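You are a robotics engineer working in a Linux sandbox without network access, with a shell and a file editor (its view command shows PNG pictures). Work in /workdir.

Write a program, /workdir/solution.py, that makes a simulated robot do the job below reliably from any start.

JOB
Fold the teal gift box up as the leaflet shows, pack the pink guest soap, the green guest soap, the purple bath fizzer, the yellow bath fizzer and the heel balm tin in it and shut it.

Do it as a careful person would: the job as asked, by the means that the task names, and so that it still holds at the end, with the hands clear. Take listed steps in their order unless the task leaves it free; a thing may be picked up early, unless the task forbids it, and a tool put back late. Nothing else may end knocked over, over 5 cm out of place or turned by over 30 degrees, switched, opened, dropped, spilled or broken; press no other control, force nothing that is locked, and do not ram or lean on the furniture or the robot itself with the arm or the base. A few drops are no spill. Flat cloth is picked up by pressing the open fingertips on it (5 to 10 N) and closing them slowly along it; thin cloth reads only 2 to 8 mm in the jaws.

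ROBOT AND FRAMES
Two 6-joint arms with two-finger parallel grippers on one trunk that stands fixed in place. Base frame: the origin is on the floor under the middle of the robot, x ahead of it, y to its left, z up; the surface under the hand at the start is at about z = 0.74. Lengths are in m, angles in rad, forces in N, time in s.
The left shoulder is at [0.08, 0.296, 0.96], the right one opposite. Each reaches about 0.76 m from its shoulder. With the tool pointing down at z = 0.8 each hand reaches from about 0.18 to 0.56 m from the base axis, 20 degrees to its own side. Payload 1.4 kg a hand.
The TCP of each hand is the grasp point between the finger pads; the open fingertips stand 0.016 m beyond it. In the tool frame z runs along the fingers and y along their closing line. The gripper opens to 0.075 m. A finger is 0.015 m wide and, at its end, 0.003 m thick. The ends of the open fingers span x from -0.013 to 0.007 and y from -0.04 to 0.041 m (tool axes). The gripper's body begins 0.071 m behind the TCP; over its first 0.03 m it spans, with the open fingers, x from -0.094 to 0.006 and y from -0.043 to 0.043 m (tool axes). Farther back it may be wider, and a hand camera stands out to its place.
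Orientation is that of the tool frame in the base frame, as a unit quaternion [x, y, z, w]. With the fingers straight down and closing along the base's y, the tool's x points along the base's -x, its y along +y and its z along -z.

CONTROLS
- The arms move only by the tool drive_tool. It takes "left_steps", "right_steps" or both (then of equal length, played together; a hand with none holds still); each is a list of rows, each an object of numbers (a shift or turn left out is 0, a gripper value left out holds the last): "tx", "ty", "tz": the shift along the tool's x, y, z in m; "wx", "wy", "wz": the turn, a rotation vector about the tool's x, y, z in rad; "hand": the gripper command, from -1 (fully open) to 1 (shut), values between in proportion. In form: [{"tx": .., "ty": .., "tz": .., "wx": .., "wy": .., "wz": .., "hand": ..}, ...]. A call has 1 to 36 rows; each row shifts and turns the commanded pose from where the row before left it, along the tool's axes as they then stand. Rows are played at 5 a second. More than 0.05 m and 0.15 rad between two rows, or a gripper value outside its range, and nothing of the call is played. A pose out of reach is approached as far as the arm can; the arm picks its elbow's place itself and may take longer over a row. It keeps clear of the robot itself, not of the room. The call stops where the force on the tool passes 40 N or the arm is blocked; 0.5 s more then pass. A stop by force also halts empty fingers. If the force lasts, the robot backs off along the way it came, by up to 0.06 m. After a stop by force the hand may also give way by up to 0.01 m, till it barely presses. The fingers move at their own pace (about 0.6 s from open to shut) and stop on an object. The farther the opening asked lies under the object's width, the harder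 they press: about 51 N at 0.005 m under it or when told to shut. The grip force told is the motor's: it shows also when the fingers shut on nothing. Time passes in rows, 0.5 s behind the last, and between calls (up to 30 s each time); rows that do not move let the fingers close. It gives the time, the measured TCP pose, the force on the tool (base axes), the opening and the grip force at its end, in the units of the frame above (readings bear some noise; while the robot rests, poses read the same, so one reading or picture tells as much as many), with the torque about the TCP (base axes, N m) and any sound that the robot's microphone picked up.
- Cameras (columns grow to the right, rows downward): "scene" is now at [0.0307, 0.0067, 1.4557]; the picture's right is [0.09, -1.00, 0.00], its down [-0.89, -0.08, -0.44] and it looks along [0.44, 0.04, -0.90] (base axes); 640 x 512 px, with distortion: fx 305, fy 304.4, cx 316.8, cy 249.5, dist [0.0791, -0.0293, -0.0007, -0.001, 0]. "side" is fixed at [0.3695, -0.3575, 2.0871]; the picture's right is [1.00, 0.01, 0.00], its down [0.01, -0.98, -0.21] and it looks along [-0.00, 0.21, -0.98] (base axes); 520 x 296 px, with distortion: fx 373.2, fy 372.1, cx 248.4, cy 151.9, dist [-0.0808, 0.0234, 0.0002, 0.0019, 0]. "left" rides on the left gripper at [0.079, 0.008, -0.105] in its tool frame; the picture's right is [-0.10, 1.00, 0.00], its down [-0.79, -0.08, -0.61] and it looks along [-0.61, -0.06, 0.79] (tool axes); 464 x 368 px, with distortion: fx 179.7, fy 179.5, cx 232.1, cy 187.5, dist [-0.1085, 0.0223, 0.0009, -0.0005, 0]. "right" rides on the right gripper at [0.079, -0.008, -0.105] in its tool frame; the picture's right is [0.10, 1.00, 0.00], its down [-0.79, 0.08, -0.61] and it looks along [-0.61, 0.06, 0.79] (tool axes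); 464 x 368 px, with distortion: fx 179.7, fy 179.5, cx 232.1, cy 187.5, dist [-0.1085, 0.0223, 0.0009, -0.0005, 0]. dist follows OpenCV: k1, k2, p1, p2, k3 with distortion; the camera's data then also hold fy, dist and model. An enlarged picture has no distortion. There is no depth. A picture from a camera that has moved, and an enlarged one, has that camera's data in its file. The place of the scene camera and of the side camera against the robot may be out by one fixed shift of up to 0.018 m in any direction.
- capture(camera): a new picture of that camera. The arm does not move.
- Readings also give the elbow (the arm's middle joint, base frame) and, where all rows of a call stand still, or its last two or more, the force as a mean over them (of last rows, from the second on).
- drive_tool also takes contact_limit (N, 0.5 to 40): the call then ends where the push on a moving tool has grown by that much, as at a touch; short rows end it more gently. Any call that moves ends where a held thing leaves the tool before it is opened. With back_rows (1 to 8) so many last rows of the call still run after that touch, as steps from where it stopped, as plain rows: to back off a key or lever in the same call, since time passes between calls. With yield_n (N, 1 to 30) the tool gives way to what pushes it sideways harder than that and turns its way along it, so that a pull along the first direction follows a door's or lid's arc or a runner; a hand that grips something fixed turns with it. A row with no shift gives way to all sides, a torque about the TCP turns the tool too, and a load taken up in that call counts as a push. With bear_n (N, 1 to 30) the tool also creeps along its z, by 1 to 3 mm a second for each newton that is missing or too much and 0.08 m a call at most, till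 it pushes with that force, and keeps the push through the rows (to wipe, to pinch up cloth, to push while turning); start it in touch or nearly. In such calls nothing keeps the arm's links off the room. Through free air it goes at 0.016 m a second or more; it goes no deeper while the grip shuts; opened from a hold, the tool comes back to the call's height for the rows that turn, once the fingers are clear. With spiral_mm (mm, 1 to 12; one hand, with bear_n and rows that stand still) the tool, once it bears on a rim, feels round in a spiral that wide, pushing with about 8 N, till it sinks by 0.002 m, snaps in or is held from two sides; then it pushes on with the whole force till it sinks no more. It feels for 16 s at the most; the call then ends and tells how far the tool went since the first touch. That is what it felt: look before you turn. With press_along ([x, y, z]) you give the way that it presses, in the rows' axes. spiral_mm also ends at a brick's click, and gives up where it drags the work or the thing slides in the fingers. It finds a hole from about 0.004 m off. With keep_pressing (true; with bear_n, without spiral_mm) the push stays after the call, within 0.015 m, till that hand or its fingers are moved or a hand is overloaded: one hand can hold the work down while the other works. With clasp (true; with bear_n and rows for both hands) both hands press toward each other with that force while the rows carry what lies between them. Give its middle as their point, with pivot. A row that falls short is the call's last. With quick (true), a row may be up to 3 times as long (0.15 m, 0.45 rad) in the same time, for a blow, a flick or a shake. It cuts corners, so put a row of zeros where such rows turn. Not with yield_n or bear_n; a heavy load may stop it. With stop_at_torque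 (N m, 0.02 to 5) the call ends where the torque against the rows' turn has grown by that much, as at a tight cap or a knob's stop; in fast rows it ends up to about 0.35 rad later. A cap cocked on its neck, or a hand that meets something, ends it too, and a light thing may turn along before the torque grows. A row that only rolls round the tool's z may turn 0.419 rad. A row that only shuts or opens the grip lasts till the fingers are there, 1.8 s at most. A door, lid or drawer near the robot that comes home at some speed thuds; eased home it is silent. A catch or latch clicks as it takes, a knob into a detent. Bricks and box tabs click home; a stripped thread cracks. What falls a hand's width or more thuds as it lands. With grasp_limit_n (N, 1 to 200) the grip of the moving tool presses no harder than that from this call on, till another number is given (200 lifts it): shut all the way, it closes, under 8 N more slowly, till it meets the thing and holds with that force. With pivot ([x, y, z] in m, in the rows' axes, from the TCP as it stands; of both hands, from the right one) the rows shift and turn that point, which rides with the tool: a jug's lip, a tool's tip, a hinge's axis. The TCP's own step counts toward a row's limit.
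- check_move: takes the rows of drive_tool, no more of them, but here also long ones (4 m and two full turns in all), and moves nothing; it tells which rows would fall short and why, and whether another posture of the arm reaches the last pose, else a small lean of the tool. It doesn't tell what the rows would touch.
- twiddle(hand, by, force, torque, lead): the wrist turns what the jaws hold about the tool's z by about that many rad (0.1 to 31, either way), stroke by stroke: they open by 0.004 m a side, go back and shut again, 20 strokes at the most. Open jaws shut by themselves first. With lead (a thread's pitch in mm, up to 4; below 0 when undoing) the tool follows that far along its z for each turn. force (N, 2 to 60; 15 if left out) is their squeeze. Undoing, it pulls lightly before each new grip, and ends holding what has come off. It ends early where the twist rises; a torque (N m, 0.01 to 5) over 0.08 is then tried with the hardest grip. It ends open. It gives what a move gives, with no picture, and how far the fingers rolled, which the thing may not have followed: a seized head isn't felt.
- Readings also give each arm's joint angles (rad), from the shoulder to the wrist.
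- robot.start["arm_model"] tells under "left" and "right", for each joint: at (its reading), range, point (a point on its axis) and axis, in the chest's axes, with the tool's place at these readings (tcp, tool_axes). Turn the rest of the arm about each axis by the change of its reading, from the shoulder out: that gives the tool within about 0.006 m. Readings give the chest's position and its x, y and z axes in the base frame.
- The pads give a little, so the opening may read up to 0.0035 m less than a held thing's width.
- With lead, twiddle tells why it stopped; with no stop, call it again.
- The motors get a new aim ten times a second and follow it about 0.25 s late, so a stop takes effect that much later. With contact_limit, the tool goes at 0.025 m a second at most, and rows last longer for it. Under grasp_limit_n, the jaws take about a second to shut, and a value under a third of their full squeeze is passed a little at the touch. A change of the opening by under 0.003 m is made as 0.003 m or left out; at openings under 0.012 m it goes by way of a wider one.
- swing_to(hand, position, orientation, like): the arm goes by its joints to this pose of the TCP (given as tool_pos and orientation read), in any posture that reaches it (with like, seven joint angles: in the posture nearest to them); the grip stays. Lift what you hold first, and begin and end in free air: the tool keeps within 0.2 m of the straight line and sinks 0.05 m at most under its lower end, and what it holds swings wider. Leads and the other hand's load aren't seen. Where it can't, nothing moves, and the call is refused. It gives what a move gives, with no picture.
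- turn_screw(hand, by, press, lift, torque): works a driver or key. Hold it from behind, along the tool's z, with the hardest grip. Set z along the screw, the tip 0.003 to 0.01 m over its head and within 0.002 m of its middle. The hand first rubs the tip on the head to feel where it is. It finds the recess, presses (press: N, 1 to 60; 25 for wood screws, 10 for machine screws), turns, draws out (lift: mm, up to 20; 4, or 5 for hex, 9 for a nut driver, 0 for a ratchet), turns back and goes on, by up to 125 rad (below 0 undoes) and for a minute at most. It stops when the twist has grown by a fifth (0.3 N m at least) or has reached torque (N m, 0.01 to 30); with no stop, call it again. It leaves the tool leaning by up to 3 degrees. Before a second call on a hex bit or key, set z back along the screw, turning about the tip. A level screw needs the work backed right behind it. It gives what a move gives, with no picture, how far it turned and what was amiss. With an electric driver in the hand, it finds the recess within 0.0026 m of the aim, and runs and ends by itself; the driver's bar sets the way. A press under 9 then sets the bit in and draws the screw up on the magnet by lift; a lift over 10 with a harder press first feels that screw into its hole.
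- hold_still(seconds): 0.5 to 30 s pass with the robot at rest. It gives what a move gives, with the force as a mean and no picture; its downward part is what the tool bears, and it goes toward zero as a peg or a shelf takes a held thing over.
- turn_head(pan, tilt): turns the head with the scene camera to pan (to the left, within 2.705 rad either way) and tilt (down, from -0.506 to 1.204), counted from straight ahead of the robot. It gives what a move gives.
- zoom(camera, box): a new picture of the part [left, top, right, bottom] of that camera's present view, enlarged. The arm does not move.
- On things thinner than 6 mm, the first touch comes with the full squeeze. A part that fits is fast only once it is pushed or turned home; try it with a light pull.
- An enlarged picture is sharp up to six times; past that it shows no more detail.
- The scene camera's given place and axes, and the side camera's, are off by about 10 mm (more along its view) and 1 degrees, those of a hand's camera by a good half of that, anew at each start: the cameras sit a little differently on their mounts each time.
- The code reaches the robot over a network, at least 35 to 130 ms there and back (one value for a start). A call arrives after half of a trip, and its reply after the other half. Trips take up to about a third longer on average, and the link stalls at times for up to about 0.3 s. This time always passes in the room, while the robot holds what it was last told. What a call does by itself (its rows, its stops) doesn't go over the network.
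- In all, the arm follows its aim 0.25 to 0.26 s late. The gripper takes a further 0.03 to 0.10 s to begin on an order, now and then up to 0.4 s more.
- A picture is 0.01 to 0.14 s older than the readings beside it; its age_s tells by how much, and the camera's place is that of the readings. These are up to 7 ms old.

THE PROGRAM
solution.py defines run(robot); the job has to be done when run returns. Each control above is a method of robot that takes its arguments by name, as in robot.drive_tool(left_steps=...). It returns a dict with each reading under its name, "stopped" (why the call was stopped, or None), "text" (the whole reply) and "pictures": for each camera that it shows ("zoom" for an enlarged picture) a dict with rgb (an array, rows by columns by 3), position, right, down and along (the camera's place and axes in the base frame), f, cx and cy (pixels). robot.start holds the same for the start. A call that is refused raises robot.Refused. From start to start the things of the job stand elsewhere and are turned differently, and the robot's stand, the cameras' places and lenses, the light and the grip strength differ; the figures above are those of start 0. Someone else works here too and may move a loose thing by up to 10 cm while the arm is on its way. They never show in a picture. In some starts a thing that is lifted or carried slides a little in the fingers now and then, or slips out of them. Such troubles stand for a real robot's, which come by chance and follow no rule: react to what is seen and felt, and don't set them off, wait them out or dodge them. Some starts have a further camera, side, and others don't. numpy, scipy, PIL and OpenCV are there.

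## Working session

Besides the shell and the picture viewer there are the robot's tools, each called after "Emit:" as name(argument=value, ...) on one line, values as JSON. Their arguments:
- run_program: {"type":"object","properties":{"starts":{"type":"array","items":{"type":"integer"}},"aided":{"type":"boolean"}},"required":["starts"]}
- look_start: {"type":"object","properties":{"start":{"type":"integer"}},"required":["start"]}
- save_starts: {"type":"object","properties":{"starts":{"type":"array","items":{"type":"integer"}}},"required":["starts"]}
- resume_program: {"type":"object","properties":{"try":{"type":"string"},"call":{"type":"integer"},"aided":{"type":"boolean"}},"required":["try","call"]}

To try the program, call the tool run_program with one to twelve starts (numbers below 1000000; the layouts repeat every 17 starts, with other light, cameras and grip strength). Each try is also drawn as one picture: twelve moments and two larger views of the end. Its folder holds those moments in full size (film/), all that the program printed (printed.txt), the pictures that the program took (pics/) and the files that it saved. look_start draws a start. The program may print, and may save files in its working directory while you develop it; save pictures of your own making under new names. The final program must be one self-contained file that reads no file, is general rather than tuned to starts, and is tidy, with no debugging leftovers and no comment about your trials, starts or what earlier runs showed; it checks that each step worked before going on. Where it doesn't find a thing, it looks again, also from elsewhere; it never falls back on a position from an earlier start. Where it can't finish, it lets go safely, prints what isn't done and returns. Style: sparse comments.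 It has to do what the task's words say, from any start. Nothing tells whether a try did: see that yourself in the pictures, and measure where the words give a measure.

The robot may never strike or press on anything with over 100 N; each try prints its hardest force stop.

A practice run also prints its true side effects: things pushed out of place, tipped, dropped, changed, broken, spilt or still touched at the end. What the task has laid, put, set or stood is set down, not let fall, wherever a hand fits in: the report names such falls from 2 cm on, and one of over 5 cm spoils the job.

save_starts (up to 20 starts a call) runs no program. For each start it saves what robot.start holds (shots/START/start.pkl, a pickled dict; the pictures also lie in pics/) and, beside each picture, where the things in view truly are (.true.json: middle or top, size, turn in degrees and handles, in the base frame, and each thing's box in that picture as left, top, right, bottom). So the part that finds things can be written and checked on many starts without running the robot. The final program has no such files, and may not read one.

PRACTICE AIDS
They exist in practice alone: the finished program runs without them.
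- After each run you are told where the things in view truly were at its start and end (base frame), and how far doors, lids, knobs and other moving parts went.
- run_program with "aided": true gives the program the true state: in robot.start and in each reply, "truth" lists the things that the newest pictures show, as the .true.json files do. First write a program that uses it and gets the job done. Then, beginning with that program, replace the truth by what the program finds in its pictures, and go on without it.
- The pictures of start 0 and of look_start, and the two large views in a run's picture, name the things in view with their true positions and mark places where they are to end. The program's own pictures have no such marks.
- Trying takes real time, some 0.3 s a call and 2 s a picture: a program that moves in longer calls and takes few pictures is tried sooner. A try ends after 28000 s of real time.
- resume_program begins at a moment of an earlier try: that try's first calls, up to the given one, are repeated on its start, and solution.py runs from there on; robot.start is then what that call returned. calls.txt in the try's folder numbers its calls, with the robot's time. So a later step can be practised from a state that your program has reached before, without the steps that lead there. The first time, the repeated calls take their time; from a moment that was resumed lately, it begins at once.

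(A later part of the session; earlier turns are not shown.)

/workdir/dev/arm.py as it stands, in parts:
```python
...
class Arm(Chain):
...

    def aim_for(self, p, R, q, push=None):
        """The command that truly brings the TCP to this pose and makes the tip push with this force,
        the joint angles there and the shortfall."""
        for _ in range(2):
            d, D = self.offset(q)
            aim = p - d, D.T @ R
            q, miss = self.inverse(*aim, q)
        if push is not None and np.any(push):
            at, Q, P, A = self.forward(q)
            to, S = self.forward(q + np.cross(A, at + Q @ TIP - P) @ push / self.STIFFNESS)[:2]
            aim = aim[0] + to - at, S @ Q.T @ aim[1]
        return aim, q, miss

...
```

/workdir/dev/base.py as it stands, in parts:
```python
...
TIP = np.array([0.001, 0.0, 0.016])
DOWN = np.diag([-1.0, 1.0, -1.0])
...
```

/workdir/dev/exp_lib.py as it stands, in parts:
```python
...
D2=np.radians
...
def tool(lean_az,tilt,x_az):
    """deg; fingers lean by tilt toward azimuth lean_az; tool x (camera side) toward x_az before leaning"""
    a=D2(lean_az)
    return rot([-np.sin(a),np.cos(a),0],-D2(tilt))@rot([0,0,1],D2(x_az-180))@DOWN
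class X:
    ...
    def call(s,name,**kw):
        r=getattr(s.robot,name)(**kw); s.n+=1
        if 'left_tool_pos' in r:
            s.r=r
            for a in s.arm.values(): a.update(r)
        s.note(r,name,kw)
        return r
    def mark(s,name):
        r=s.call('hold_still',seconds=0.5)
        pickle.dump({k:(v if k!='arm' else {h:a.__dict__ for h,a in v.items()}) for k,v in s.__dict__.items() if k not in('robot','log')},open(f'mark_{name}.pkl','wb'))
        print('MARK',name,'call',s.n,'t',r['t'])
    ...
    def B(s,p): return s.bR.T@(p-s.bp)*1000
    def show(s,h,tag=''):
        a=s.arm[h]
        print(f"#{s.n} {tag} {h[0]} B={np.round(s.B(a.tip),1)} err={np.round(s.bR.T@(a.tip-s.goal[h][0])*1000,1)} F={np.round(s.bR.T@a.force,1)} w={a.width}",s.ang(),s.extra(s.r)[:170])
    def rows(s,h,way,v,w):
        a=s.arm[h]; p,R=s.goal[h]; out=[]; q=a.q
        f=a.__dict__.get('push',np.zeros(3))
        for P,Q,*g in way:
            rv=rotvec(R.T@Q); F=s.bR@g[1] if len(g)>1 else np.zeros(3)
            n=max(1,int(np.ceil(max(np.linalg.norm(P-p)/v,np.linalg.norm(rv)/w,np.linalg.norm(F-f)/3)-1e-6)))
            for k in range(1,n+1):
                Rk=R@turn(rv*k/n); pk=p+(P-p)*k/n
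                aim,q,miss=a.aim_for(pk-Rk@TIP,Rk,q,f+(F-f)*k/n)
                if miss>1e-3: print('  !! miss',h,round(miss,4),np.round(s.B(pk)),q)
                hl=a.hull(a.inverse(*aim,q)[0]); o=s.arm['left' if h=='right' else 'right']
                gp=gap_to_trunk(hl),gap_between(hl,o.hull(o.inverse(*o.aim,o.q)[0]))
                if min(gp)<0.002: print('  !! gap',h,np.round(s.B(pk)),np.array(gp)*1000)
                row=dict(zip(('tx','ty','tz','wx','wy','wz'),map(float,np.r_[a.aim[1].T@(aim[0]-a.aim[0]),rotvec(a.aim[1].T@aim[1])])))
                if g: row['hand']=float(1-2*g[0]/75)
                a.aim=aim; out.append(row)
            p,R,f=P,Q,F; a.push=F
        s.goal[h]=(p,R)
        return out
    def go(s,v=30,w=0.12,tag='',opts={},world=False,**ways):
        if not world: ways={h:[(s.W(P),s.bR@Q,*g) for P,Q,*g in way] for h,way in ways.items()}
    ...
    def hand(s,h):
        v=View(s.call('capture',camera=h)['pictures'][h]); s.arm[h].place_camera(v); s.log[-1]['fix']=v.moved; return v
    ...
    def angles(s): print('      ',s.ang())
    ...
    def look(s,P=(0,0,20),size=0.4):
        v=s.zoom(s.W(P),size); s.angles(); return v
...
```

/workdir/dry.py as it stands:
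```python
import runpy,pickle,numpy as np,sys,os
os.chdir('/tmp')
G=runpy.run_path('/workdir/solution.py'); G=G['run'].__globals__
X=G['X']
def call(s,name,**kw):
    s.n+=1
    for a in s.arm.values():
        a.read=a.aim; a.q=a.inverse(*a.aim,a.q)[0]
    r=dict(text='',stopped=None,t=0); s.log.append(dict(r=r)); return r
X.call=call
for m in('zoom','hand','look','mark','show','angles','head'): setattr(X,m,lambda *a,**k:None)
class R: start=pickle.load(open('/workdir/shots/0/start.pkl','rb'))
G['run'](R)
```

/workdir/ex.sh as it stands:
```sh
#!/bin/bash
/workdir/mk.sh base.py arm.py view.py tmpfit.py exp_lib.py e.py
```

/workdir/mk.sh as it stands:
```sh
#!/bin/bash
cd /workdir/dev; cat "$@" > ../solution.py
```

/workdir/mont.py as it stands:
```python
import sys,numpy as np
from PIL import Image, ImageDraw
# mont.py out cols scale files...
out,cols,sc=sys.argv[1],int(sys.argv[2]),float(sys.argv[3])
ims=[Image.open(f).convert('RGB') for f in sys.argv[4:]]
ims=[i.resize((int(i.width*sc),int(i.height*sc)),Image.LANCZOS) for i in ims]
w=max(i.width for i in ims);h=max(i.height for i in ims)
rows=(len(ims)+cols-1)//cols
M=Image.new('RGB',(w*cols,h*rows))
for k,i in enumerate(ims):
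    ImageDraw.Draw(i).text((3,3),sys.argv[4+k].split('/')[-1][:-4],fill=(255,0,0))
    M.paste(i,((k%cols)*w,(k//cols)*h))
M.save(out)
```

```bash
cd /workdir; python - <<'EOF'
s=open('dev/exp_lib.py').read()
s=s.replace("out=[]; q=a.q\n","out=[]; q=a.q; bad={}\n")
s=s.replace("if miss>1e-3: print('  !! miss',h,round(miss,4),np.round(s.B(pk)),q)","if miss>bad.get('miss',(1e-3,))[0]: bad['miss']=(round(float(miss),4),np.round(s.B(pk)),q)")
s=s.replace("if min(gp)<0.002: print('  !! gap',h,np.round(s.B(pk)),np.array(gp)*1000)","if min(gp)<bad.get('gap',(0.002,))[0]: bad['gap']=(round(float(min(gp)),3),'trunk' if gp[0]<gp[1] else 'arm',np.round(s.B(pk)))")
s=s.replace("        s.goal[h]=(p,R)\n        return out","        s.goal[h]=(p,R)\n        for k,b in bad.items(): print('  !!',s.n,k,h,*b)\n        return out")
open('dev/exp_lib.py','w').write(s)
EOF
cat > dev/e.py <<'EOF'
RESUME='010_start0/mark_b.pkl'
def main(x):
  Y=10
  RL=tool(-70,35,110)
  x.go(left=[([40,65,60],x.bR.T@x.goal['left'][1],0),([30,30,60],RL,0),([30,Y,12],RL,0)],tag=None)
  x.go(left=[([30,Y,4],RL,0)]*2+[([30,Y,4],RL,0,[0,0,-18])],v=5)
  for f0,step,roll in ((4,15,0),(6,15,0),(6,8,1),(8,20,0),(3,8,1)):
    RR=tool(0,0,270)
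    x.look([-110,0,20],0.35)
    x.go(right=[([-150,Y,60],RR,0),([-152,Y,12],RR,0)],tag=None)
    x.go(right=[([-150,Y,2],RR,0,[0,0,-2.])]*3+[([-145,Y,2],RR,0,[1.5,0,-1.5])]*3+[([-145,Y,2],RR,0,[f0,0,-2.5])]*2,v=5,tag=f'touch {f0} {step} {roll}')
    def at(a,f=f0,r=52):
        c,s=np.cos(D2(a)),np.sin(D2(a))
        return ([-93-r*c,Y,2+r*s],tool(180,min(a,15)*roll,270),0,[f*c,0,-f*s])
    x.go(right=[at(a) for a in np.arange(step,61,step)],v=30,w=0.145,tag='up')
    x.hand('left')
    x.go(right=[at(60,0,70)],tag='off')
    if x.truth['right side']['now']>8: break
  x.mark('a')
EOF
./ex.sh; python dry.py
```

```text
  !! 43 gap right -0.025 arm [-151.   10.   36.]
  !! 44 gap right -0.014 arm [-145.   10.    2.]
  !! 45 gap right -0.029 arm [-138.   10.   28.]
  !! 46 gap right -0.023 arm [-124.   10.   55.]
  !! 47 gap right -0.025 arm [-151.   10.   36.]
  !! 48 gap right -0.017 arm [-145.   10.    2.]
  !! 49 gap right -0.03 arm [-138.   10.   28.]
  !! 50 gap right -0.023 arm [-124.   10.   55.]
  !! 51 gap right -0.025 arm [-151.   10.   36.]
  !! 52 gap right -0.017 arm [-145.   10.    2.]
  !! 53 gap right -0.047 arm [-143.   10.   16.]
  !! 54 gap right -0.025 arm [-125.   10.   54.]
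  !! 55 gap right -0.025 arm [-151.   10.   36.]
  !! 56 gap right -0.021 arm [-145.   10.    2.]
  !! 57 gap right -0.03 arm [-142.   10.   20.]
  !! 58 gap right -0.023 arm [-122.   10.   52.]
  !! 59 gap right -0.025 arm [-151.   10.   36.]
  !! 60 gap right -0.012 arm [-151.   10.    9.]
  !! 61 gap right -0.049 arm [-141.   10.   23.]
  !! 62 gap right -0.02 arm [-128.   10.   63.]
```

```bash
cd /workdir; for cfg in "-20 -90,30,110 55" "-30 -70,30,100 55" "-20 -70,25,200 60" "-10 -80,25,180 65" "-10 -80,25,220 65"; do set -- $cfg; sed -i "s/^  Y=.*/  Y=$1/; s/^  RL=.*/  RL=tool($2)/; s/\[[0-9]*,30,60\]/[$3,30,60]/; s/(\[[0-9]*,Y,/([$3,Y,/g" dev/e.py; ./ex.sh; echo $cfg; python dry.py | head -8; done
```

```text
-20 -90,30,110 55
  !! 41 miss left 0.0476 [ 55. -20.  12.] [ 0.77  1.41  0.43  0.95  1.15 -0.52]
  !! 42 miss left 0.0478 [ 55. -20.   8.] [ 0.77  1.59  0.07  1.13  1.15 -0.52]
  !! 44 gap right -0.004 arm [-145.  -20.    2.]
  !! 45 gap right 0.001 arm [-143.  -20.   15.]
  !! 48 gap right -0.006 arm [-145.  -20.    2.]
  !! 49 gap right 0.0 arm [-143.  -20.   15.]
  !! 52 gap right -0.006 arm [-145.  -20.    2.]
  !! 53 gap right -0.031 arm [-143.  -20.   16.]
-30 -70,30,100 55
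  !! 41 miss left 0.0205 [ 55. -30.  12.] [ 0.83  1.39  0.47  0.82  1.3  -0.65]
  !! 42 miss left 0.0208 [ 55. -30.   8.] [ 0.83  1.61  0.03  1.03  1.3  -0.65]
  !! 43 gap right -0.006 arm [-152.  -30.   12.]
  !! 44 gap right -0.014 arm [-145.  -30.    2.]
  !! 45 gap right -0.004 arm [-143.  -30.   15.]
  !! 47 gap right -0.006 arm [-152.  -30.   12.]
  !! 48 gap right -0.014 arm [-145.  -30.    2.]
  !! 49 gap right -0.003 arm [-143.  -30.   15.]
-20 -70,25,200 60
  !! 41 miss left 0.035 [ 60. -20.  12.] [0.72 1.42 0.45 0.89 1.31 0.98]
  !! 42 miss left 0.0352 [ 60. -20.   8.] [0.72 1.44 0.43 0.9  1.31 0.98]
  !! 53 gap right -0.008 arm [-143.  -20.   16.]
  !! 61 gap right -0.006 arm [-143.  -20.   16.]
-10 -80,25,180 65
  !! 41 miss left 0.0532 [ 65. -10.  12.] [0.7  1.43 0.43 0.95 1.25 0.62]
  !! 42 miss left 0.0531 [ 65. -10.   8.] [0.71 1.43 0.43 0.94 1.25 0.62]
  !! 53 gap right -0.011 arm [-143.  -10.   16.]
  !! 54 gap right 0.0 arm [-125.  -10.   54.]
  !! 61 gap right -0.008 arm [-143.  -10.   16.]
-10 -80,25,220 65
  !! 41 miss left 0.0366 [ 65. -10.  12.] [0.68 1.45 0.43 0.96 1.24 1.29]
  !! 42 miss left 0.0366 [ 65. -10.   8.] [0.68 1.45 0.43 0.95 1.24 1.29]
```

```bash
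cd /workdir; python - <<'EOF'
s=open('dev/arm.py').read()
s=s.replace("def aim_for(self, p, R, q, push=None):","def aim_for(self, p, R, q, push=None, point=TIP):").replace("at + Q @ TIP - P","at + Q @ point - P")
open('dev/arm.py','w').write(s)
s=open('dev/exp_lib.py').read()
s=s.replace("q,f+(F-f)*k/n)","q,f+(F-f)*k/n,TIP+[0,g[2]/1000 if len(g)>2 else 0,0])")
open('dev/exp_lib.py','w').write(s)
EOF
cat > dev/e.py <<'EOF'
RESUME='006_start0/mark_cal.pkl'
def main(x):
  x.go(world=True,left=[([0.3,0.2,0.9],DOWN)],tag=None)
  sg=1; Y=-10; xaz=270; nm='left side'
  for lim,N,step in ((4,12,8),(8,16,8),(14,22,8)):
    x.look([sg*110,0,20],0.35)
    A=np.array([sg*83,Y,4.5])
    def at(a,grip,N=N,out=0,mid=0):
        c,s=np.cos(D2(a)),np.sin(D2(a))
        Bp=np.array([sg*(92+out+51*c),Y,1+51*s]); d=Bp-A
        R=tool(90-90*sg,np.degrees(np.arctan2(d[2],abs(d[0]))),xaz); w=np.linalg.norm(d)
        return ((A+Bp)/2,R,w if grip is None else grip,[0,0,-N],-np.sign(R[:,1]@d)*w/2*(1-mid))
    P,R,w,*_=at(0,None,out=5)
    x.go(right=[(P+[0,0,70],R,w),(P+[0,0,12],R,w)],tag=None)
    x.go(right=[at(0,None,0,5)]+[at(0,None,N,5,0.5)]*2,v=5,tag='down')
    x.go(right=[at(0,30,N,0,0.4)]*6,opts=dict(grasp_limit_n=lim),tag='shut')
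    x.call('zoom',camera='right',box=[140,115,324,235])
    x.go(right=[at(a,30) for a in np.arange(step,49,step)],w=0.145,tag='up')
    x.hand('right')
    x.look([sg*110,0,20],0.35)
    if x.truth[nm]['now']>20:
        x.mark('up')
        x.call('hold_still',seconds=5); x.angles()
    x.go(right=[at(48,75)]*3,opts=dict(grasp_limit_n=200),tag='open')
    x.go(right=[at(48,75,0),(P+[0,0,70],R,w)],tag='off')
    if x.truth[nm]['now']>8: break
  x.call('hold_still',seconds=10); x.angles()
  x.mark('a')
EOF
./ex.sh; python dry.py
```

```text
(no output)
```

```bash
cd /workdir; tail -32 solution.py | head -12; ls runs | tail -2
```

```text
            a=Arm.__new__(Arm); a.__dict__.update(x.arm[h]); x.arm[h]=a
    else: x=X(robot)
    try: main(x)
    finally: pickle.dump(x.log,open('log.pkl','wb'))
RESUME='006_start0/mark_cal.pkl'
def main(x):
  x.go(world=True,left=[([0.3,0.2,0.9],DOWN)],tag=None)
  sg=1; Y=-10; xaz=270; nm='left side'
  for lim,N,step in ((4,12,8),(8,16,8),(14,22,8)):
    x.look([sg*110,0,20],0.35)
    A=np.array([sg*83,Y,4.5])
    def at(a,grip,N=N,out=0,mid=0):
013_start0
014_start0
```

Emit:
resume_program(try="006_start0", call=34, aided=true)

```text
start 0: the program ran to its end; ended at 117 s after 35 calls; force stops 0; side effects: none; picture: runs/015_start0/film.png
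truly, at the start (base frame, m): teal gift box middle [0.372, -0.137, 0.741], turned 171.0 degrees; pink guest soap middle [0.31, 0.22, 0.753], turned -87.0 degrees; teal gift box inside top [0.372, -0.139, 0.743], turned 171.0 degrees; green guest soap middle [0.392, 0.138, 0.753], turned -87.0 degrees; purple bath fizzer middle [0.31, 0.138, 0.753], turned -90.0 degrees; yellow bath fizzer middle [0.392, 0.22, 0.753], turned -90.0 degrees; heel balm tin middle [0.472, 0.18, 0.753], turned -90.0 degrees; teal gift box front wall middle [0.389, -0.031, 0.741], turned to -0.0 degrees (shut 90.0, open 0.0); teal gift box right side middle [0.256, -0.118, 0.741], turned to 0.0 degrees (shut 90.0, open 0.0); teal gift box right front ear middle [0.273, -0.012, 0.741], turned to -0.0 degrees (shut 90.0, open 0.0); teal gift box wall top middle [0.393, -0.003, 0.741], turned to -0.0 degrees (shut 90.0, open 0.0); teal gift box inner wall middle [0.398, 0.026, 0.741], turned to -0.0 degrees (shut 90.0, open 0.0); teal gift box back wall middle [0.355, -0.243, 0.741], turned to -0.0 degrees (shut 90.0, open 0.0); teal gift box right back ear middle [0.239, -0.224, 0.741], turned to 0.0 degrees (shut 90.0, open 0.0); teal gift box left side middle [0.488, -0.156, 0.741], turned to 0.0 degrees (shut 90.0, open 0.0); teal gift box left front ear middle [0.504, -0.049, 0.741], turned to -0.0 degrees (shut 90.0, open 0.0)
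truly, at the end (base frame, m): teal gift box middle [0.366, -0.136, 0.742], turned 172.0 degrees; pink guest soap middle [0.31, 0.22, 0.753], turned -87.0 degrees; teal gift box inside top [0.366, -0.138, 0.743], turned 172.0 degrees; green guest soap middle [0.392, 0.138, 0.753], turned -87.0 degrees; purple bath fizzer middle [0.31, 0.138, 0.753], turned -90.0 degrees; yellow bath fizzer middle [0.392, 0.22, 0.753], turned -90.0 degrees; heel balm tin middle [0.472, 0.18, 0.753], turned -90.0 degrees; teal gift box left side middle [0.48, -0.152, 0.752], turned to 23.4 degrees (shut 90.0, open 0.0); teal gift box left back ear middle [0.465, -0.258, 0.752], turned to 0.0 degrees (shut 90.0, open 0.0); teal gift box left front ear middle [0.495, -0.046, 0.752], turned to 0.0 degrees (shut 90.0, open 0.0); teal gift box back wall middle [0.351, -0.242, 0.742], turned to 0.0 degrees (shut 90.0, open 0.0); teal gift box front wall middle [0.381, -0.03, 0.742], turned to 0.0 degrees (shut 90.0, open 0.0); soap tray middle [0.39, 0.18, 0.745], turned -90.0 degrees; teal gift box wall top middle [0.385, -0.001, 0.742], turned to -0.0 degrees (shut 90.0, open 0.0); gift box leaflet middle [0.708, -0.138, 0.873], turned -101.0 degrees; teal gift box left lid wing middle [0.441, -0.361, 0.742], turned to 0.0 degrees (shut 90.0, open 0.0)
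truly, parts that move: teal gift box front wall turns from 90 (shut) to 0 (open) degrees: -0 at the start, -0 to -0 on the way, 0 at the end; teal gift box right side turns from 90 (shut) to 0 (open) degrees: 0 at the start, 0 to 0 on the way, 0 at the end; teal gift box right front ear turns from 90 (shut) to 0 (open) degrees: -0 at the start, -0 to -0 on the way, -0 at the end; teal gift box wall top turns from 90 (shut) to 0 (open) degrees: -0 at the start, -0 to -0 on the way, -0 at the end; teal gift box inner wall turns from 90 (shut) to 0 (open) degrees: -0 at the start, -0 to -0 on the way, -0 at the end; teal gift box back wall turns from 90 (shut) to 0 (open) degrees: -0 at the start, -0 to -0 on the way, 0 at the end; teal gift box right back ear turns from 90 (shut) to 0 (open) degrees: 0 at the start, 0 to 0 on the way, 0 at the end; teal gift box left side turns from 90 (shut) to 0 (open) degrees: 0 at the start, 0 to 48.5 on the way, 23.4 at the end
       [372 -137 -9 t0] 
#38 down r B=[114.7 -10.7   1.4] err=[-0.8 -0.7 -1.4] F=[-1.1  0.6 10.9] w=0.0644 [372 -137 -9 t0]  
#39 shut r B=[113.  -10.3   1.5] err=[ 1.  -0.2 -1.2] F=[ 2.5  1.5 10.8] w=0.0566 [373 -137 -9 t0]  
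#41 up r B=[ 96.1 -10.3  12.9] err=[-6.5  0.  -8.8] F=[-2.3 -0.4 10.8] w=0.0304 [375 -137 -9 t0] sideF=4 
       [375 -137 -9 t0] sideF=4
#44 open r B=[112.3 -10.6  27.1] err=[ 6.8 -0.7  5.4] F=[-0.1  0.1 13. ] w=0.0741 [374 -137 -9 t0] sideF=4 
#45 off r B=[115.9  -8.5  73.9] err=[-0.6  1.4  1.1] F=[-5.7 -3.4  0. ] w=0.0646 [373 -137 -9 t0] sideF=4 
       [373 -137 -9 t0] sideF=4
#48 down r B=[115.1  -9.8   0.2] err=[-0.4  0.2 -2.5] F=[-0.9 -0.  14.2] w=0.0644 [373 -137 -9 t0] sideF=4 
#49 shut r B=[113.2  -9.6   0.3] err=[ 2.2  0.7 -2.4] F=[ 3.2  2.7 14.5] w=0.058 [375 -137 -9 t0] sideF=4 
#51 up r B=[100.3  -8.4  13.7] err=[-5.3  1.5 -8. ] F=[-1.5  0.9 15.1] w=0.0375 [374 -137 -9 t0] sideF=7 
       [374 -137 -9 t0] sideF=7
#54 open r B=[111.6  -7.1  25.5] err=[7.  2.9 3.8] F=[ 0.1 -0.5 15. ] w=0.0741 [374 -137 -9 t0] sideF=7 
#55 off r B=[116.6 -11.3  74.1] err=[-0.  -0.5  1.4] F=[-5.5 -3.4 -0.4] w=0.0649 [373 -136 -9 t0] sideF=7 
       [373 -136 -9 t0] sideF=7
#58 down r B=[114.6  -9.6  -1. ] err=[-0.9  0.4 -3.8] F=[-0.2  1.5 18.9] w=0.0646 [373 -136 -9 t0] sideF=7 
#59 shut r B=[112.3  -9.7  -1. ] err=[ 0.3  0.4 -3.7] F=[ 1.3  1.9 18.8] w=0.0582 [374 -136 -9 t0] sideF=7 
#61 up r B=[107.1  -8.3  14.7] err=[-2.4  0.9 -7.1] F=[-2.6  0.9 21.5] w=0.0469 [369 -136 -9 t0] sideF=48 
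       [369 -136 -9 t0] sideF=48
MARK up call 64 t 94.7
       [369 -136 -8 t0] sideF=48
#66 open r B=[113.4  -8.7  22.5] err=[8.8 1.3 0.8] F=[ 1.3  0.2 20.1] w=0.0736 [369 -136 -8 t0] sideF=23 
#67 off r B=[118.4 -10.4  74.5] err=[-0.  -0.8  1.7] F=[-5.2 -4.  -0.2] w=0.0649 [366 -136 -8 t0] sideF=23 
       [366 -136 -8 t0] sideF=23
MARK a call 69 t 116.6
```

```bash
cd /workdir
ls runs/015_start0/pics/*.png; python mont.py pics/m.png 4 0.8 $(ls runs/015_start0/pics/*.png | tail -8)
```

```text
runs/015_start0/pics/047_zoom.png
runs/015_start0/pics/052_zoom.png
runs/015_start0/pics/055_right.png
runs/015_start0/pics/056_zoom.png
runs/015_start0/pics/059_zoom.png
runs/015_start0/pics/064_zoom.png
runs/015_start0/pics/067_right.png
runs/015_start0/pics/068_zoom.png
runs/015_start0/pics/071_zoom.png
runs/015_start0/pics/076_zoom.png
runs/015_start0/pics/079_right.png
runs/015_start0/pics/080_zoom.png
```

View /workdir/pics/m.png

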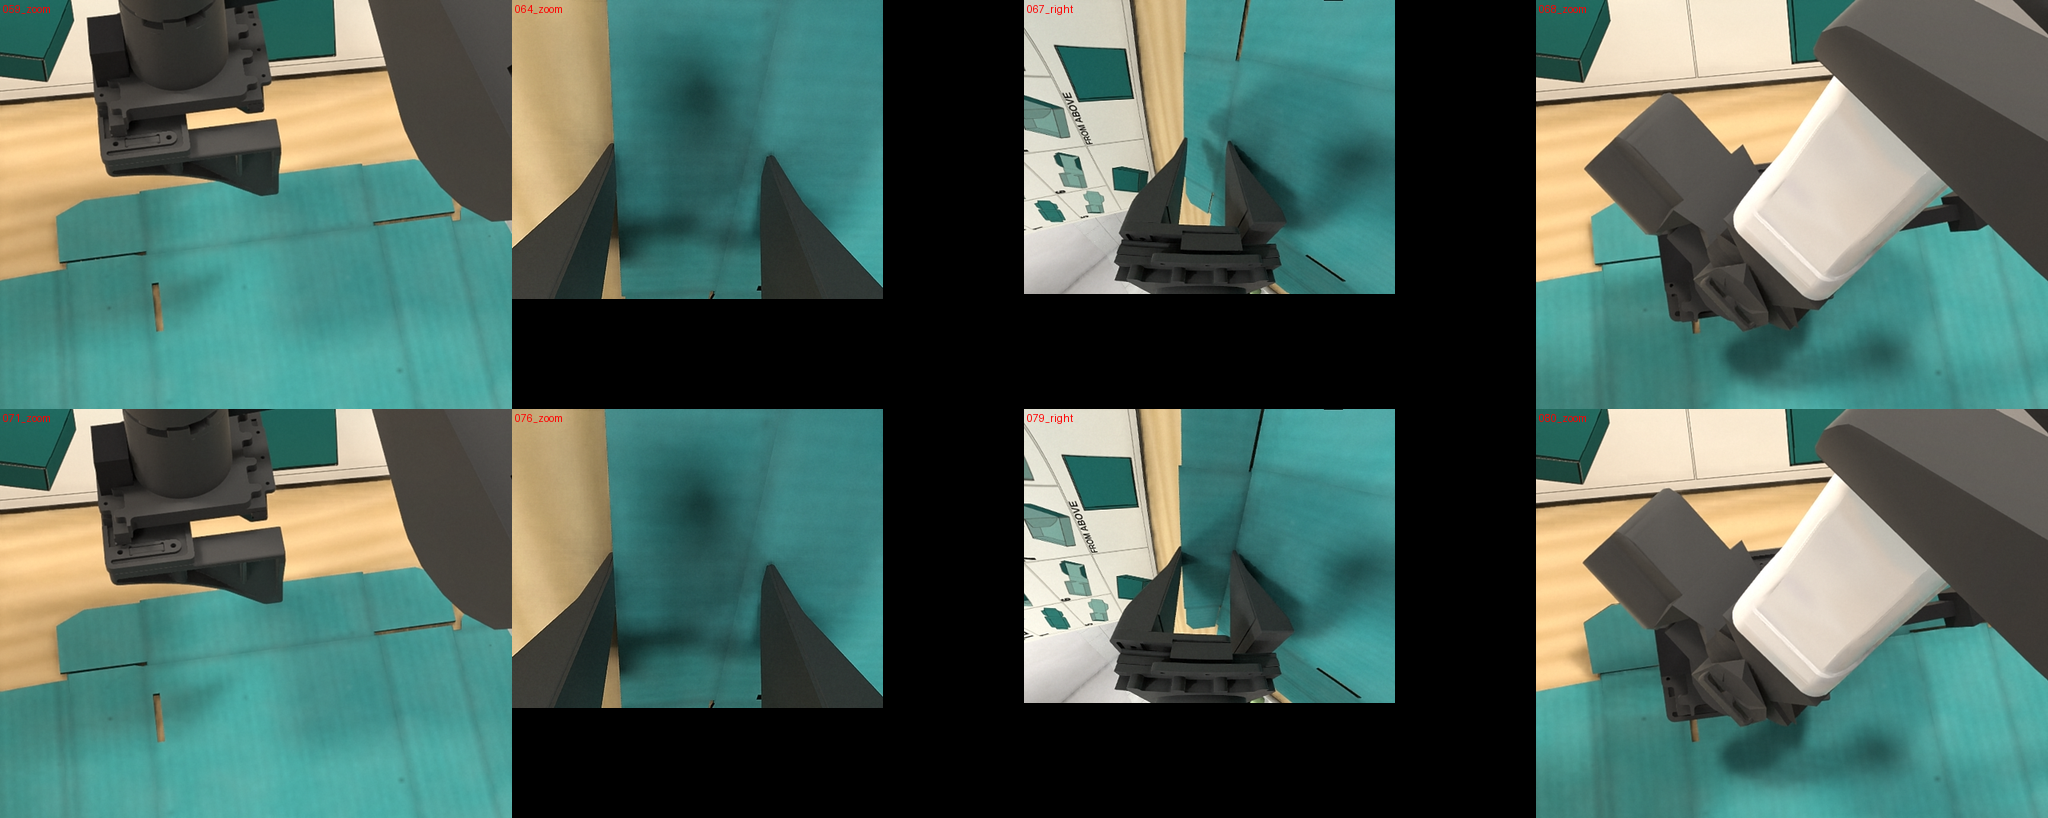

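```bash
cd /workdir; cat > dev/e.py <<'EOF'
RESUME='015_start0/mark_a.pkl'
def main(x):
    sg=1; Y=-10; xaz=270; nm='left side'
    x.look([sg*110,0,20],0.35)
    def at(phi,w,grip,N,ax=87,z=4.5):
        A=np.array([sg*ax,Y,z]); d=w*np.array([sg*np.cos(D2(phi)),0,np.sin(D2(phi))])
        R=tool(90-90*sg,phi,xaz)
        return (A+d/2,R,grip,[0,0,-N],-np.sign(R[:,1]@d)*w/2)
    x.go(right=[at(3,62,62,0,z=40),at(3,62,62,0,z=12)],tag=None)
    x.go(right=[at(3,62,62,0),at(3,62,62,10)],v=5,tag='down')
    x.go(right=[at(3,52,30,10)]*6,opts=dict(grasp_limit_n=8),tag='shut')
    x.call('hold_still',seconds=3); x.show('right')
    W=lambda: x.arm['right'].width*1000
    for phi in (10,20,30,40):
        x.go(right=[at(phi,W(),max(0,W()-20),10)]*3,tag=f'roll{phi}')
        if W()<30: break
    x.hand('right')
    for k in range(2):
        if W()<10: break
        x.go(right=[at(phi,58,58,10)]*3+[at(3,58,58,10)],tag='reset')
        w=5+51*np.cos(D2(x.truth[nm]['now']))
        x.go(right=[at(3,u,u,10) for u in np.linspace(58,w,4)]+[at(p,u,u-3,10) for p,u in zip(np.linspace(3,15,8),np.linspace(w,3,8))],tag='close')
        phi=15
    x.hand('right')
    for phi in (15,25,35,45,60):
        x.go(right=[at(phi,3,0,5,ax=89)]*4,tag=f'over{phi}')
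        x.go(right=[([92,Y,10],tool(0,phi,xaz),10),([92,Y,15],tool(0,phi-25,xaz),40)]+[([92,Y,15],tool(0,phi-25,xaz),40)]*2,tag='free')
    x.call('hold_still',seconds=30); x.angles()
    for phi in (15,0,-15,-25):
        x.go(right=[at(phi,3,0,5,ax=89)]*6,tag=f'back{phi}')
        x.go(right=[([92,Y,10],tool(0,phi,xaz),10),([92,Y,15],tool(0,phi+20,xaz),40)]+[([92,Y,15],tool(0,phi+20,xaz),40)]*2,tag='free')
    x.go(right=[([80,Y,80],tool(0,10,xaz),40)])
    x.mark('a')
EOF
./ex.sh; python dry.py
```

```text
(no output)
```

Emit:
resume_program(try="015_start0", call=69, aided=true)

```text
start 0: the program ran to its end; ended at 215 s after 36 calls; force stops 0; side effects: none; picture: runs/016_start0/film.png
truly, at the start (base frame, m): teal gift box middle [0.372, -0.137, 0.741], turned 171.0 degrees; pink guest soap middle [0.31, 0.22, 0.753], turned -87.0 degrees; teal gift box inside top [0.372, -0.139, 0.743], turned 171.0 degrees; green guest soap middle [0.392, 0.138, 0.753], turned -87.0 degrees; purple bath fizzer middle [0.31, 0.138, 0.753], turned -90.0 degrees; yellow bath fizzer middle [0.392, 0.22, 0.753], turned -90.0 degrees; heel balm tin middle [0.472, 0.18, 0.753], turned -90.0 degrees; teal gift box front wall middle [0.389, -0.031, 0.741], turned to -0.0 degrees (shut 90.0, open 0.0); teal gift box right side middle [0.256, -0.118, 0.741], turned to 0.0 degrees (shut 90.0, open 0.0); teal gift box right front ear middle [0.273, -0.012, 0.741], turned to -0.0 degrees (shut 90.0, open 0.0); teal gift box wall top middle [0.393, -0.003, 0.741], turned to -0.0 degrees (shut 90.0, open 0.0); teal gift box inner wall middle [0.398, 0.026, 0.741], turned to -0.0 degrees (shut 90.0, open 0.0); teal gift box back wall middle [0.355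, -0.243, 0.741], turned to -0.0 degrees (shut 90.0, open 0.0); teal gift box right back ear middle [0.239, -0.224, 0.741], turned to 0.0 degrees (shut 90.0, open 0.0); teal gift box left side middle [0.488, -0.156, 0.741], turned to 0.0 degrees (shut 90.0, open 0.0); teal gift box left front ear middle [0.504, -0.049, 0.741], turned to -0.0 degrees (shut 90.0, open 0.0)
truly, at the end (base frame, m): teal gift box middle [0.355, -0.14, 0.742], turned 176.0 degrees; pink guest soap middle [0.31, 0.22, 0.753], turned -87.0 degrees; teal gift box inside top [0.355, -0.141, 0.743], turned 176.0 degrees; green guest soap middle [0.392, 0.138, 0.753], turned -87.0 degrees; purple bath fizzer middle [0.31, 0.138, 0.753], turned -90.0 degrees; yellow bath fizzer middle [0.392, 0.22, 0.753], turned -90.0 degrees; heel balm tin middle [0.472, 0.18, 0.753], turned -90.0 degrees; teal gift box left side middle [0.469, -0.148, 0.752], turned to 25.2 degrees (shut 90.0, open 0.0); teal gift box left back ear middle [0.461, -0.254, 0.752], turned to -0.0 degrees (shut 90.0, open 0.0); teal gift box left front ear middle [0.477, -0.041, 0.752], turned to -0.0 degrees (shut 90.0, open 0.0); teal gift box back wall middle [0.347, -0.247, 0.741], turned to -0.0 degrees (shut 90.0, open 0.0); teal gift box front wall middle [0.363, -0.033, 0.742], turned to 0.0 degrees (shut 90.0, open 0.0); soap tray middle [0.39, 0.18, 0.745], turned -90.0 degrees; teal gift box wall top middle [0.365, -0.004, 0.742], turned to -0.0 degrees (shut 90.0, open 0.0); teal gift box inner wall middle [0.367, 0.025, 0.742], turned to 0.0 degrees (shut 90.0, open 0.0); teal gift box right side middle [0.238, -0.131, 0.742], turned to 0.0 degrees (shut 90.0, open 0.0)
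truly, parts that move: teal gift box front wall turns from 90 (shut) to 0 (open) degrees: -0 at the start, -0 to -0 on the way, 0 at the end; teal gift box right side turns from 90 (shut) to 0 (open) degrees: 0 at the start, 0 to 0.1 on the way, 0 at the end; teal gift box right front ear turns from 90 (shut) to 0 (open) degrees: -0 at the start, -0 to -0 on the way, -0 at the end; teal gift box wall top turns from 90 (shut) to 0 (open) degrees: -0 at the start, -0 to -0 on the way, -0 at the end; teal gift box inner wall turns from 90 (shut) to 0 (open) degrees: -0 at the start, -0 to -0 on the way, 0 at the end; teal gift box back wall turns from 90 (shut) to 0 (open) degrees: -0 at the start, -0 to -0 on the way, -0 at the end; teal gift box right back ear turns from 90 (shut) to 0 (open) degrees: 0 at the start, 0 to 0 on the way, 0 at the end; teal gift box left side turns from 90 (shut) to 0 (open) degrees: 0 at the start, 0 to 63.8 on the way, 25.2 at the end
r B=[109.2  -9.2  10.5] err=[20.6  1.8  5.6] F=[4.8 0.5 8.4] w=0.0442 [365 -135 -8 t0] sideF=46 
#82 reset r B=[119.1 -11.    5.1] err=[ 1.1 -1.3 -1. ] F=[-2.  -0.8  8.2] w=0.058 [363 -135 -8 t0] sideF=29 
#83 close r B=[110.   -6.9  11.3] err=[19.5  2.8  6.4] F=[ 3.5 -0.3  9. ] w=0.0421 [361 -135 -8 t0] sideF=47 
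#85 over15 r B=[111.   -7.7  13.6] err=[19.4  3.1  8.7] F=[3.2 0.1 5.7] w=0.0391 [360 -134 -8 t0] sideF=49 
#86 free r B=[116.8 -11.2  17.1] err=[-0.2  0.3  2.1] F=[-3.9 -2.   0.6] w=0.0409 [335 -131 -7 t0] sideF=29 
#87 over25 r B=[107.8  -9.8  21.3] err=[12.4 -0.4 16.2] F=[ 0.3 -1.2 11.9] w=0.0306 [330 -131 -7 t0] sideF=64 
#88 free r B=[117.5 -14.1  17.3] err=[1.7 0.  2.3] F=[-2.  -1.2  0.8] w=0.0396 [306 -128 -5 t0] sideF=27 
#89 over35 r B=[108.1 -12.4  26. ] err=[12.9 -2.8 20.7] F=[-2.5 -0.7 15.5] w=0.0317 [301 -128 -5 t0] sideF=62 
#90 free r B=[ 98.6 -12.5  17. ] err=[-0.2 -0.4  2. ] F=[-2.2 -1.5  1.1] w=0.0398 [294 -127 -4 t0] sideF=28 
#91 over45 r B=[84.4 -9.6  4.9] err=[-2.9 -0.9 -0.6] F=[-2.3  0.8  7. ] w=0.0 [297 -127 -5 t0] sideF=25 
#92 free r B=[ 94.7 -11.4  16.8] err=[-1.1 -0.1  1.8] F=[-1.8 -1.4  0.4] w=0.0398 [293 -127 -4 t0] sideF=25 
  !! 92 gap right -0.013 trunk [ 90. -10.   6.]
#93 over60 r B=[81.1 -8.2  5.5] err=[-0.7  2.4 -0.3] F=[-0.7  0.7  4.6] w=0.0 [301 -127 -4 t0] sideF=25 
  !! 93 gap right -0.008 trunk [ 87. -10.   8.]
#94 free r B=[96.4 -9.7 17.6] err=[3.4 0.2 2.6] F=[-0.3 -0.4 -0.9] w=0.04 [300 -127 -4 t0] sideF=25 
       [300 -127 -4 t0] sideF=25
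#96 back15 r B=[84.9 -9.3  5.6] err=[-3.4 -0.2  0.7] F=[-0.8  0.2  4.3] w=0.0087 [302 -128 -4 t0] sideF=25 
#97 free r B=[ 91.6 -12.3  17.5] err=[ 0.6 -2.2  2.5] F=[-0.4 -0.3  2. ] w=0.04 [303 -128 -4 t0] sideF=25 
#98 back0 r B=[ 86.3 -10.9   4.9] err=[-3.2 -0.8  0.4] F=[-1.2 -0.5  3.2] w=0.0 [304 -128 -4 t0] sideF=25 
#99 free r B=[77.7 -9.8 14.5] err=[ 0.5 -1.1 -0.5] F=[ 1.7  1.2 -1.2] w=0.04 [319 -129 -5 t0] sideF=25 
#100 back-15 r B=[ 86.7 -10.6   5.3] err=[-5.6  0.8  1.2] F=[-0.9  0.6  4.2] w=0.0 [317 -129 -4 t0] sideF=25 
#101 free r B=[74.9 -8.2 14.8] err=[ 0.2 -2.  -0.2] F=[ 2.2  1.2 -0.8] w=0.04 [334 -134 -4 t0] sideF=25 
#102 back-25 r B=[88.3 -8.2  5.6] err=[-3.   1.8  1.7] F=[-3.7 -0.8  5.1] w=0.0 [333 -134 -4 t0] sideF=25 
#103 free r B=[69.4 -7.7 12.5] err=[-0.2 -2.1 -2.5] F=[ 2.9  1.4 -1.2] w=0.04 [355 -140 -4 t0] sideF=25 
#104  r B=[ 83.7 -12.2  79. ] err=[ 3.7 -2.2 -1. ] F=[ 1.7  0.1 -0.7] w=0.04 [355 -140 -4 t0] sideF=25 
MARK a call 105 t 214.5
```

```bash
cd /workdir; head -13 runs/016_start0/printed.txt; python mont.py pics/m.png 4 0.8 runs/016_start0/pics/*_right.png
```

```text
       [366 -136 -8 t0] sideF=23
#72 down r B=[116.7 -10.4   4.8] err=[-1.3 -0.4 -1.3] F=[-0.3  0.1  8.1] w=0.0616 [366 -136 -8 t0] sideF=23 
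#73 shut r B=[114.6 -10.1   4.5] err=[ 0.7 -0.2 -1.3] F=[1.6 0.9 8.5] w=0.0469 [365 -136 -8 t0] sideF=24 
#74  r B=[114.6 -10.1   4.5] err=[ 0.7 -0.2 -1.3] F=[1.6 1.  8.9] w=0.0469 [365 -136 -8 t0] sideF=24 
#75 roll10 r B=[113.6  -9.6   7.6] err=[ 3.5  0.4 -1. ] F=[3.3 2.  8.8] w=0.0467 [365 -136 -8 t0] sideF=31 
#76 roll20 r B=[111.4  -9.4  11.4] err=[ 2.5  0.6 -1.1] F=[1.6 0.2 8.5] w=0.0465 [365 -136 -8 t0] sideF=41 
#77 roll30 r B=[109.5  -9.4  15.9] err=[ 2.4  0.6 -0.2] F=[2.1 0.7 8.7] w=0.0442 [365 -136 -8 t0] sideF=52 
#78 roll40 r B=[106.8  -9.   19.4] err=[2.9 1.  0.7] F=[1.4 0.7 8. ] w=0.0439 [365 -136 -8 t0] sideF=62 
#80 reset r B=[118.8 -11.3   5. ] err=[ 2.9 -1.3 -1. ] F=[-2.8 -2.8  7.2] w=0.0577 [365 -136 -8 t0] sideF=29 
#81 close r B=[109.2  -9.2  10.5] err=[20.6  1.8  5.6] F=[4.8 0.5 8.4] w=0.0442 [365 -135 -8 t0] sideF=46 
#82 reset r B=[119.1 -11.    5.1] err=[ 1.1 -1.3 -1. ] F=[-2.  -0.8  8.2] w=0.058 [363 -135 -8 t0] sideF=29 
#83 close r B=[110.   -6.9  11.3] err=[19.5  2.8  6.4] F=[ 3.5 -0.3  9. ] w=0.0421 [361 -135 -8 t0] sideF=47 
#85 over15 r B=[111.   -7.7  13.6] err=[19.4  3.1  8.7] F=[3.2 0.1 5.7] w=0.0391 [360 -134 -8 t0] sideF=49 
```

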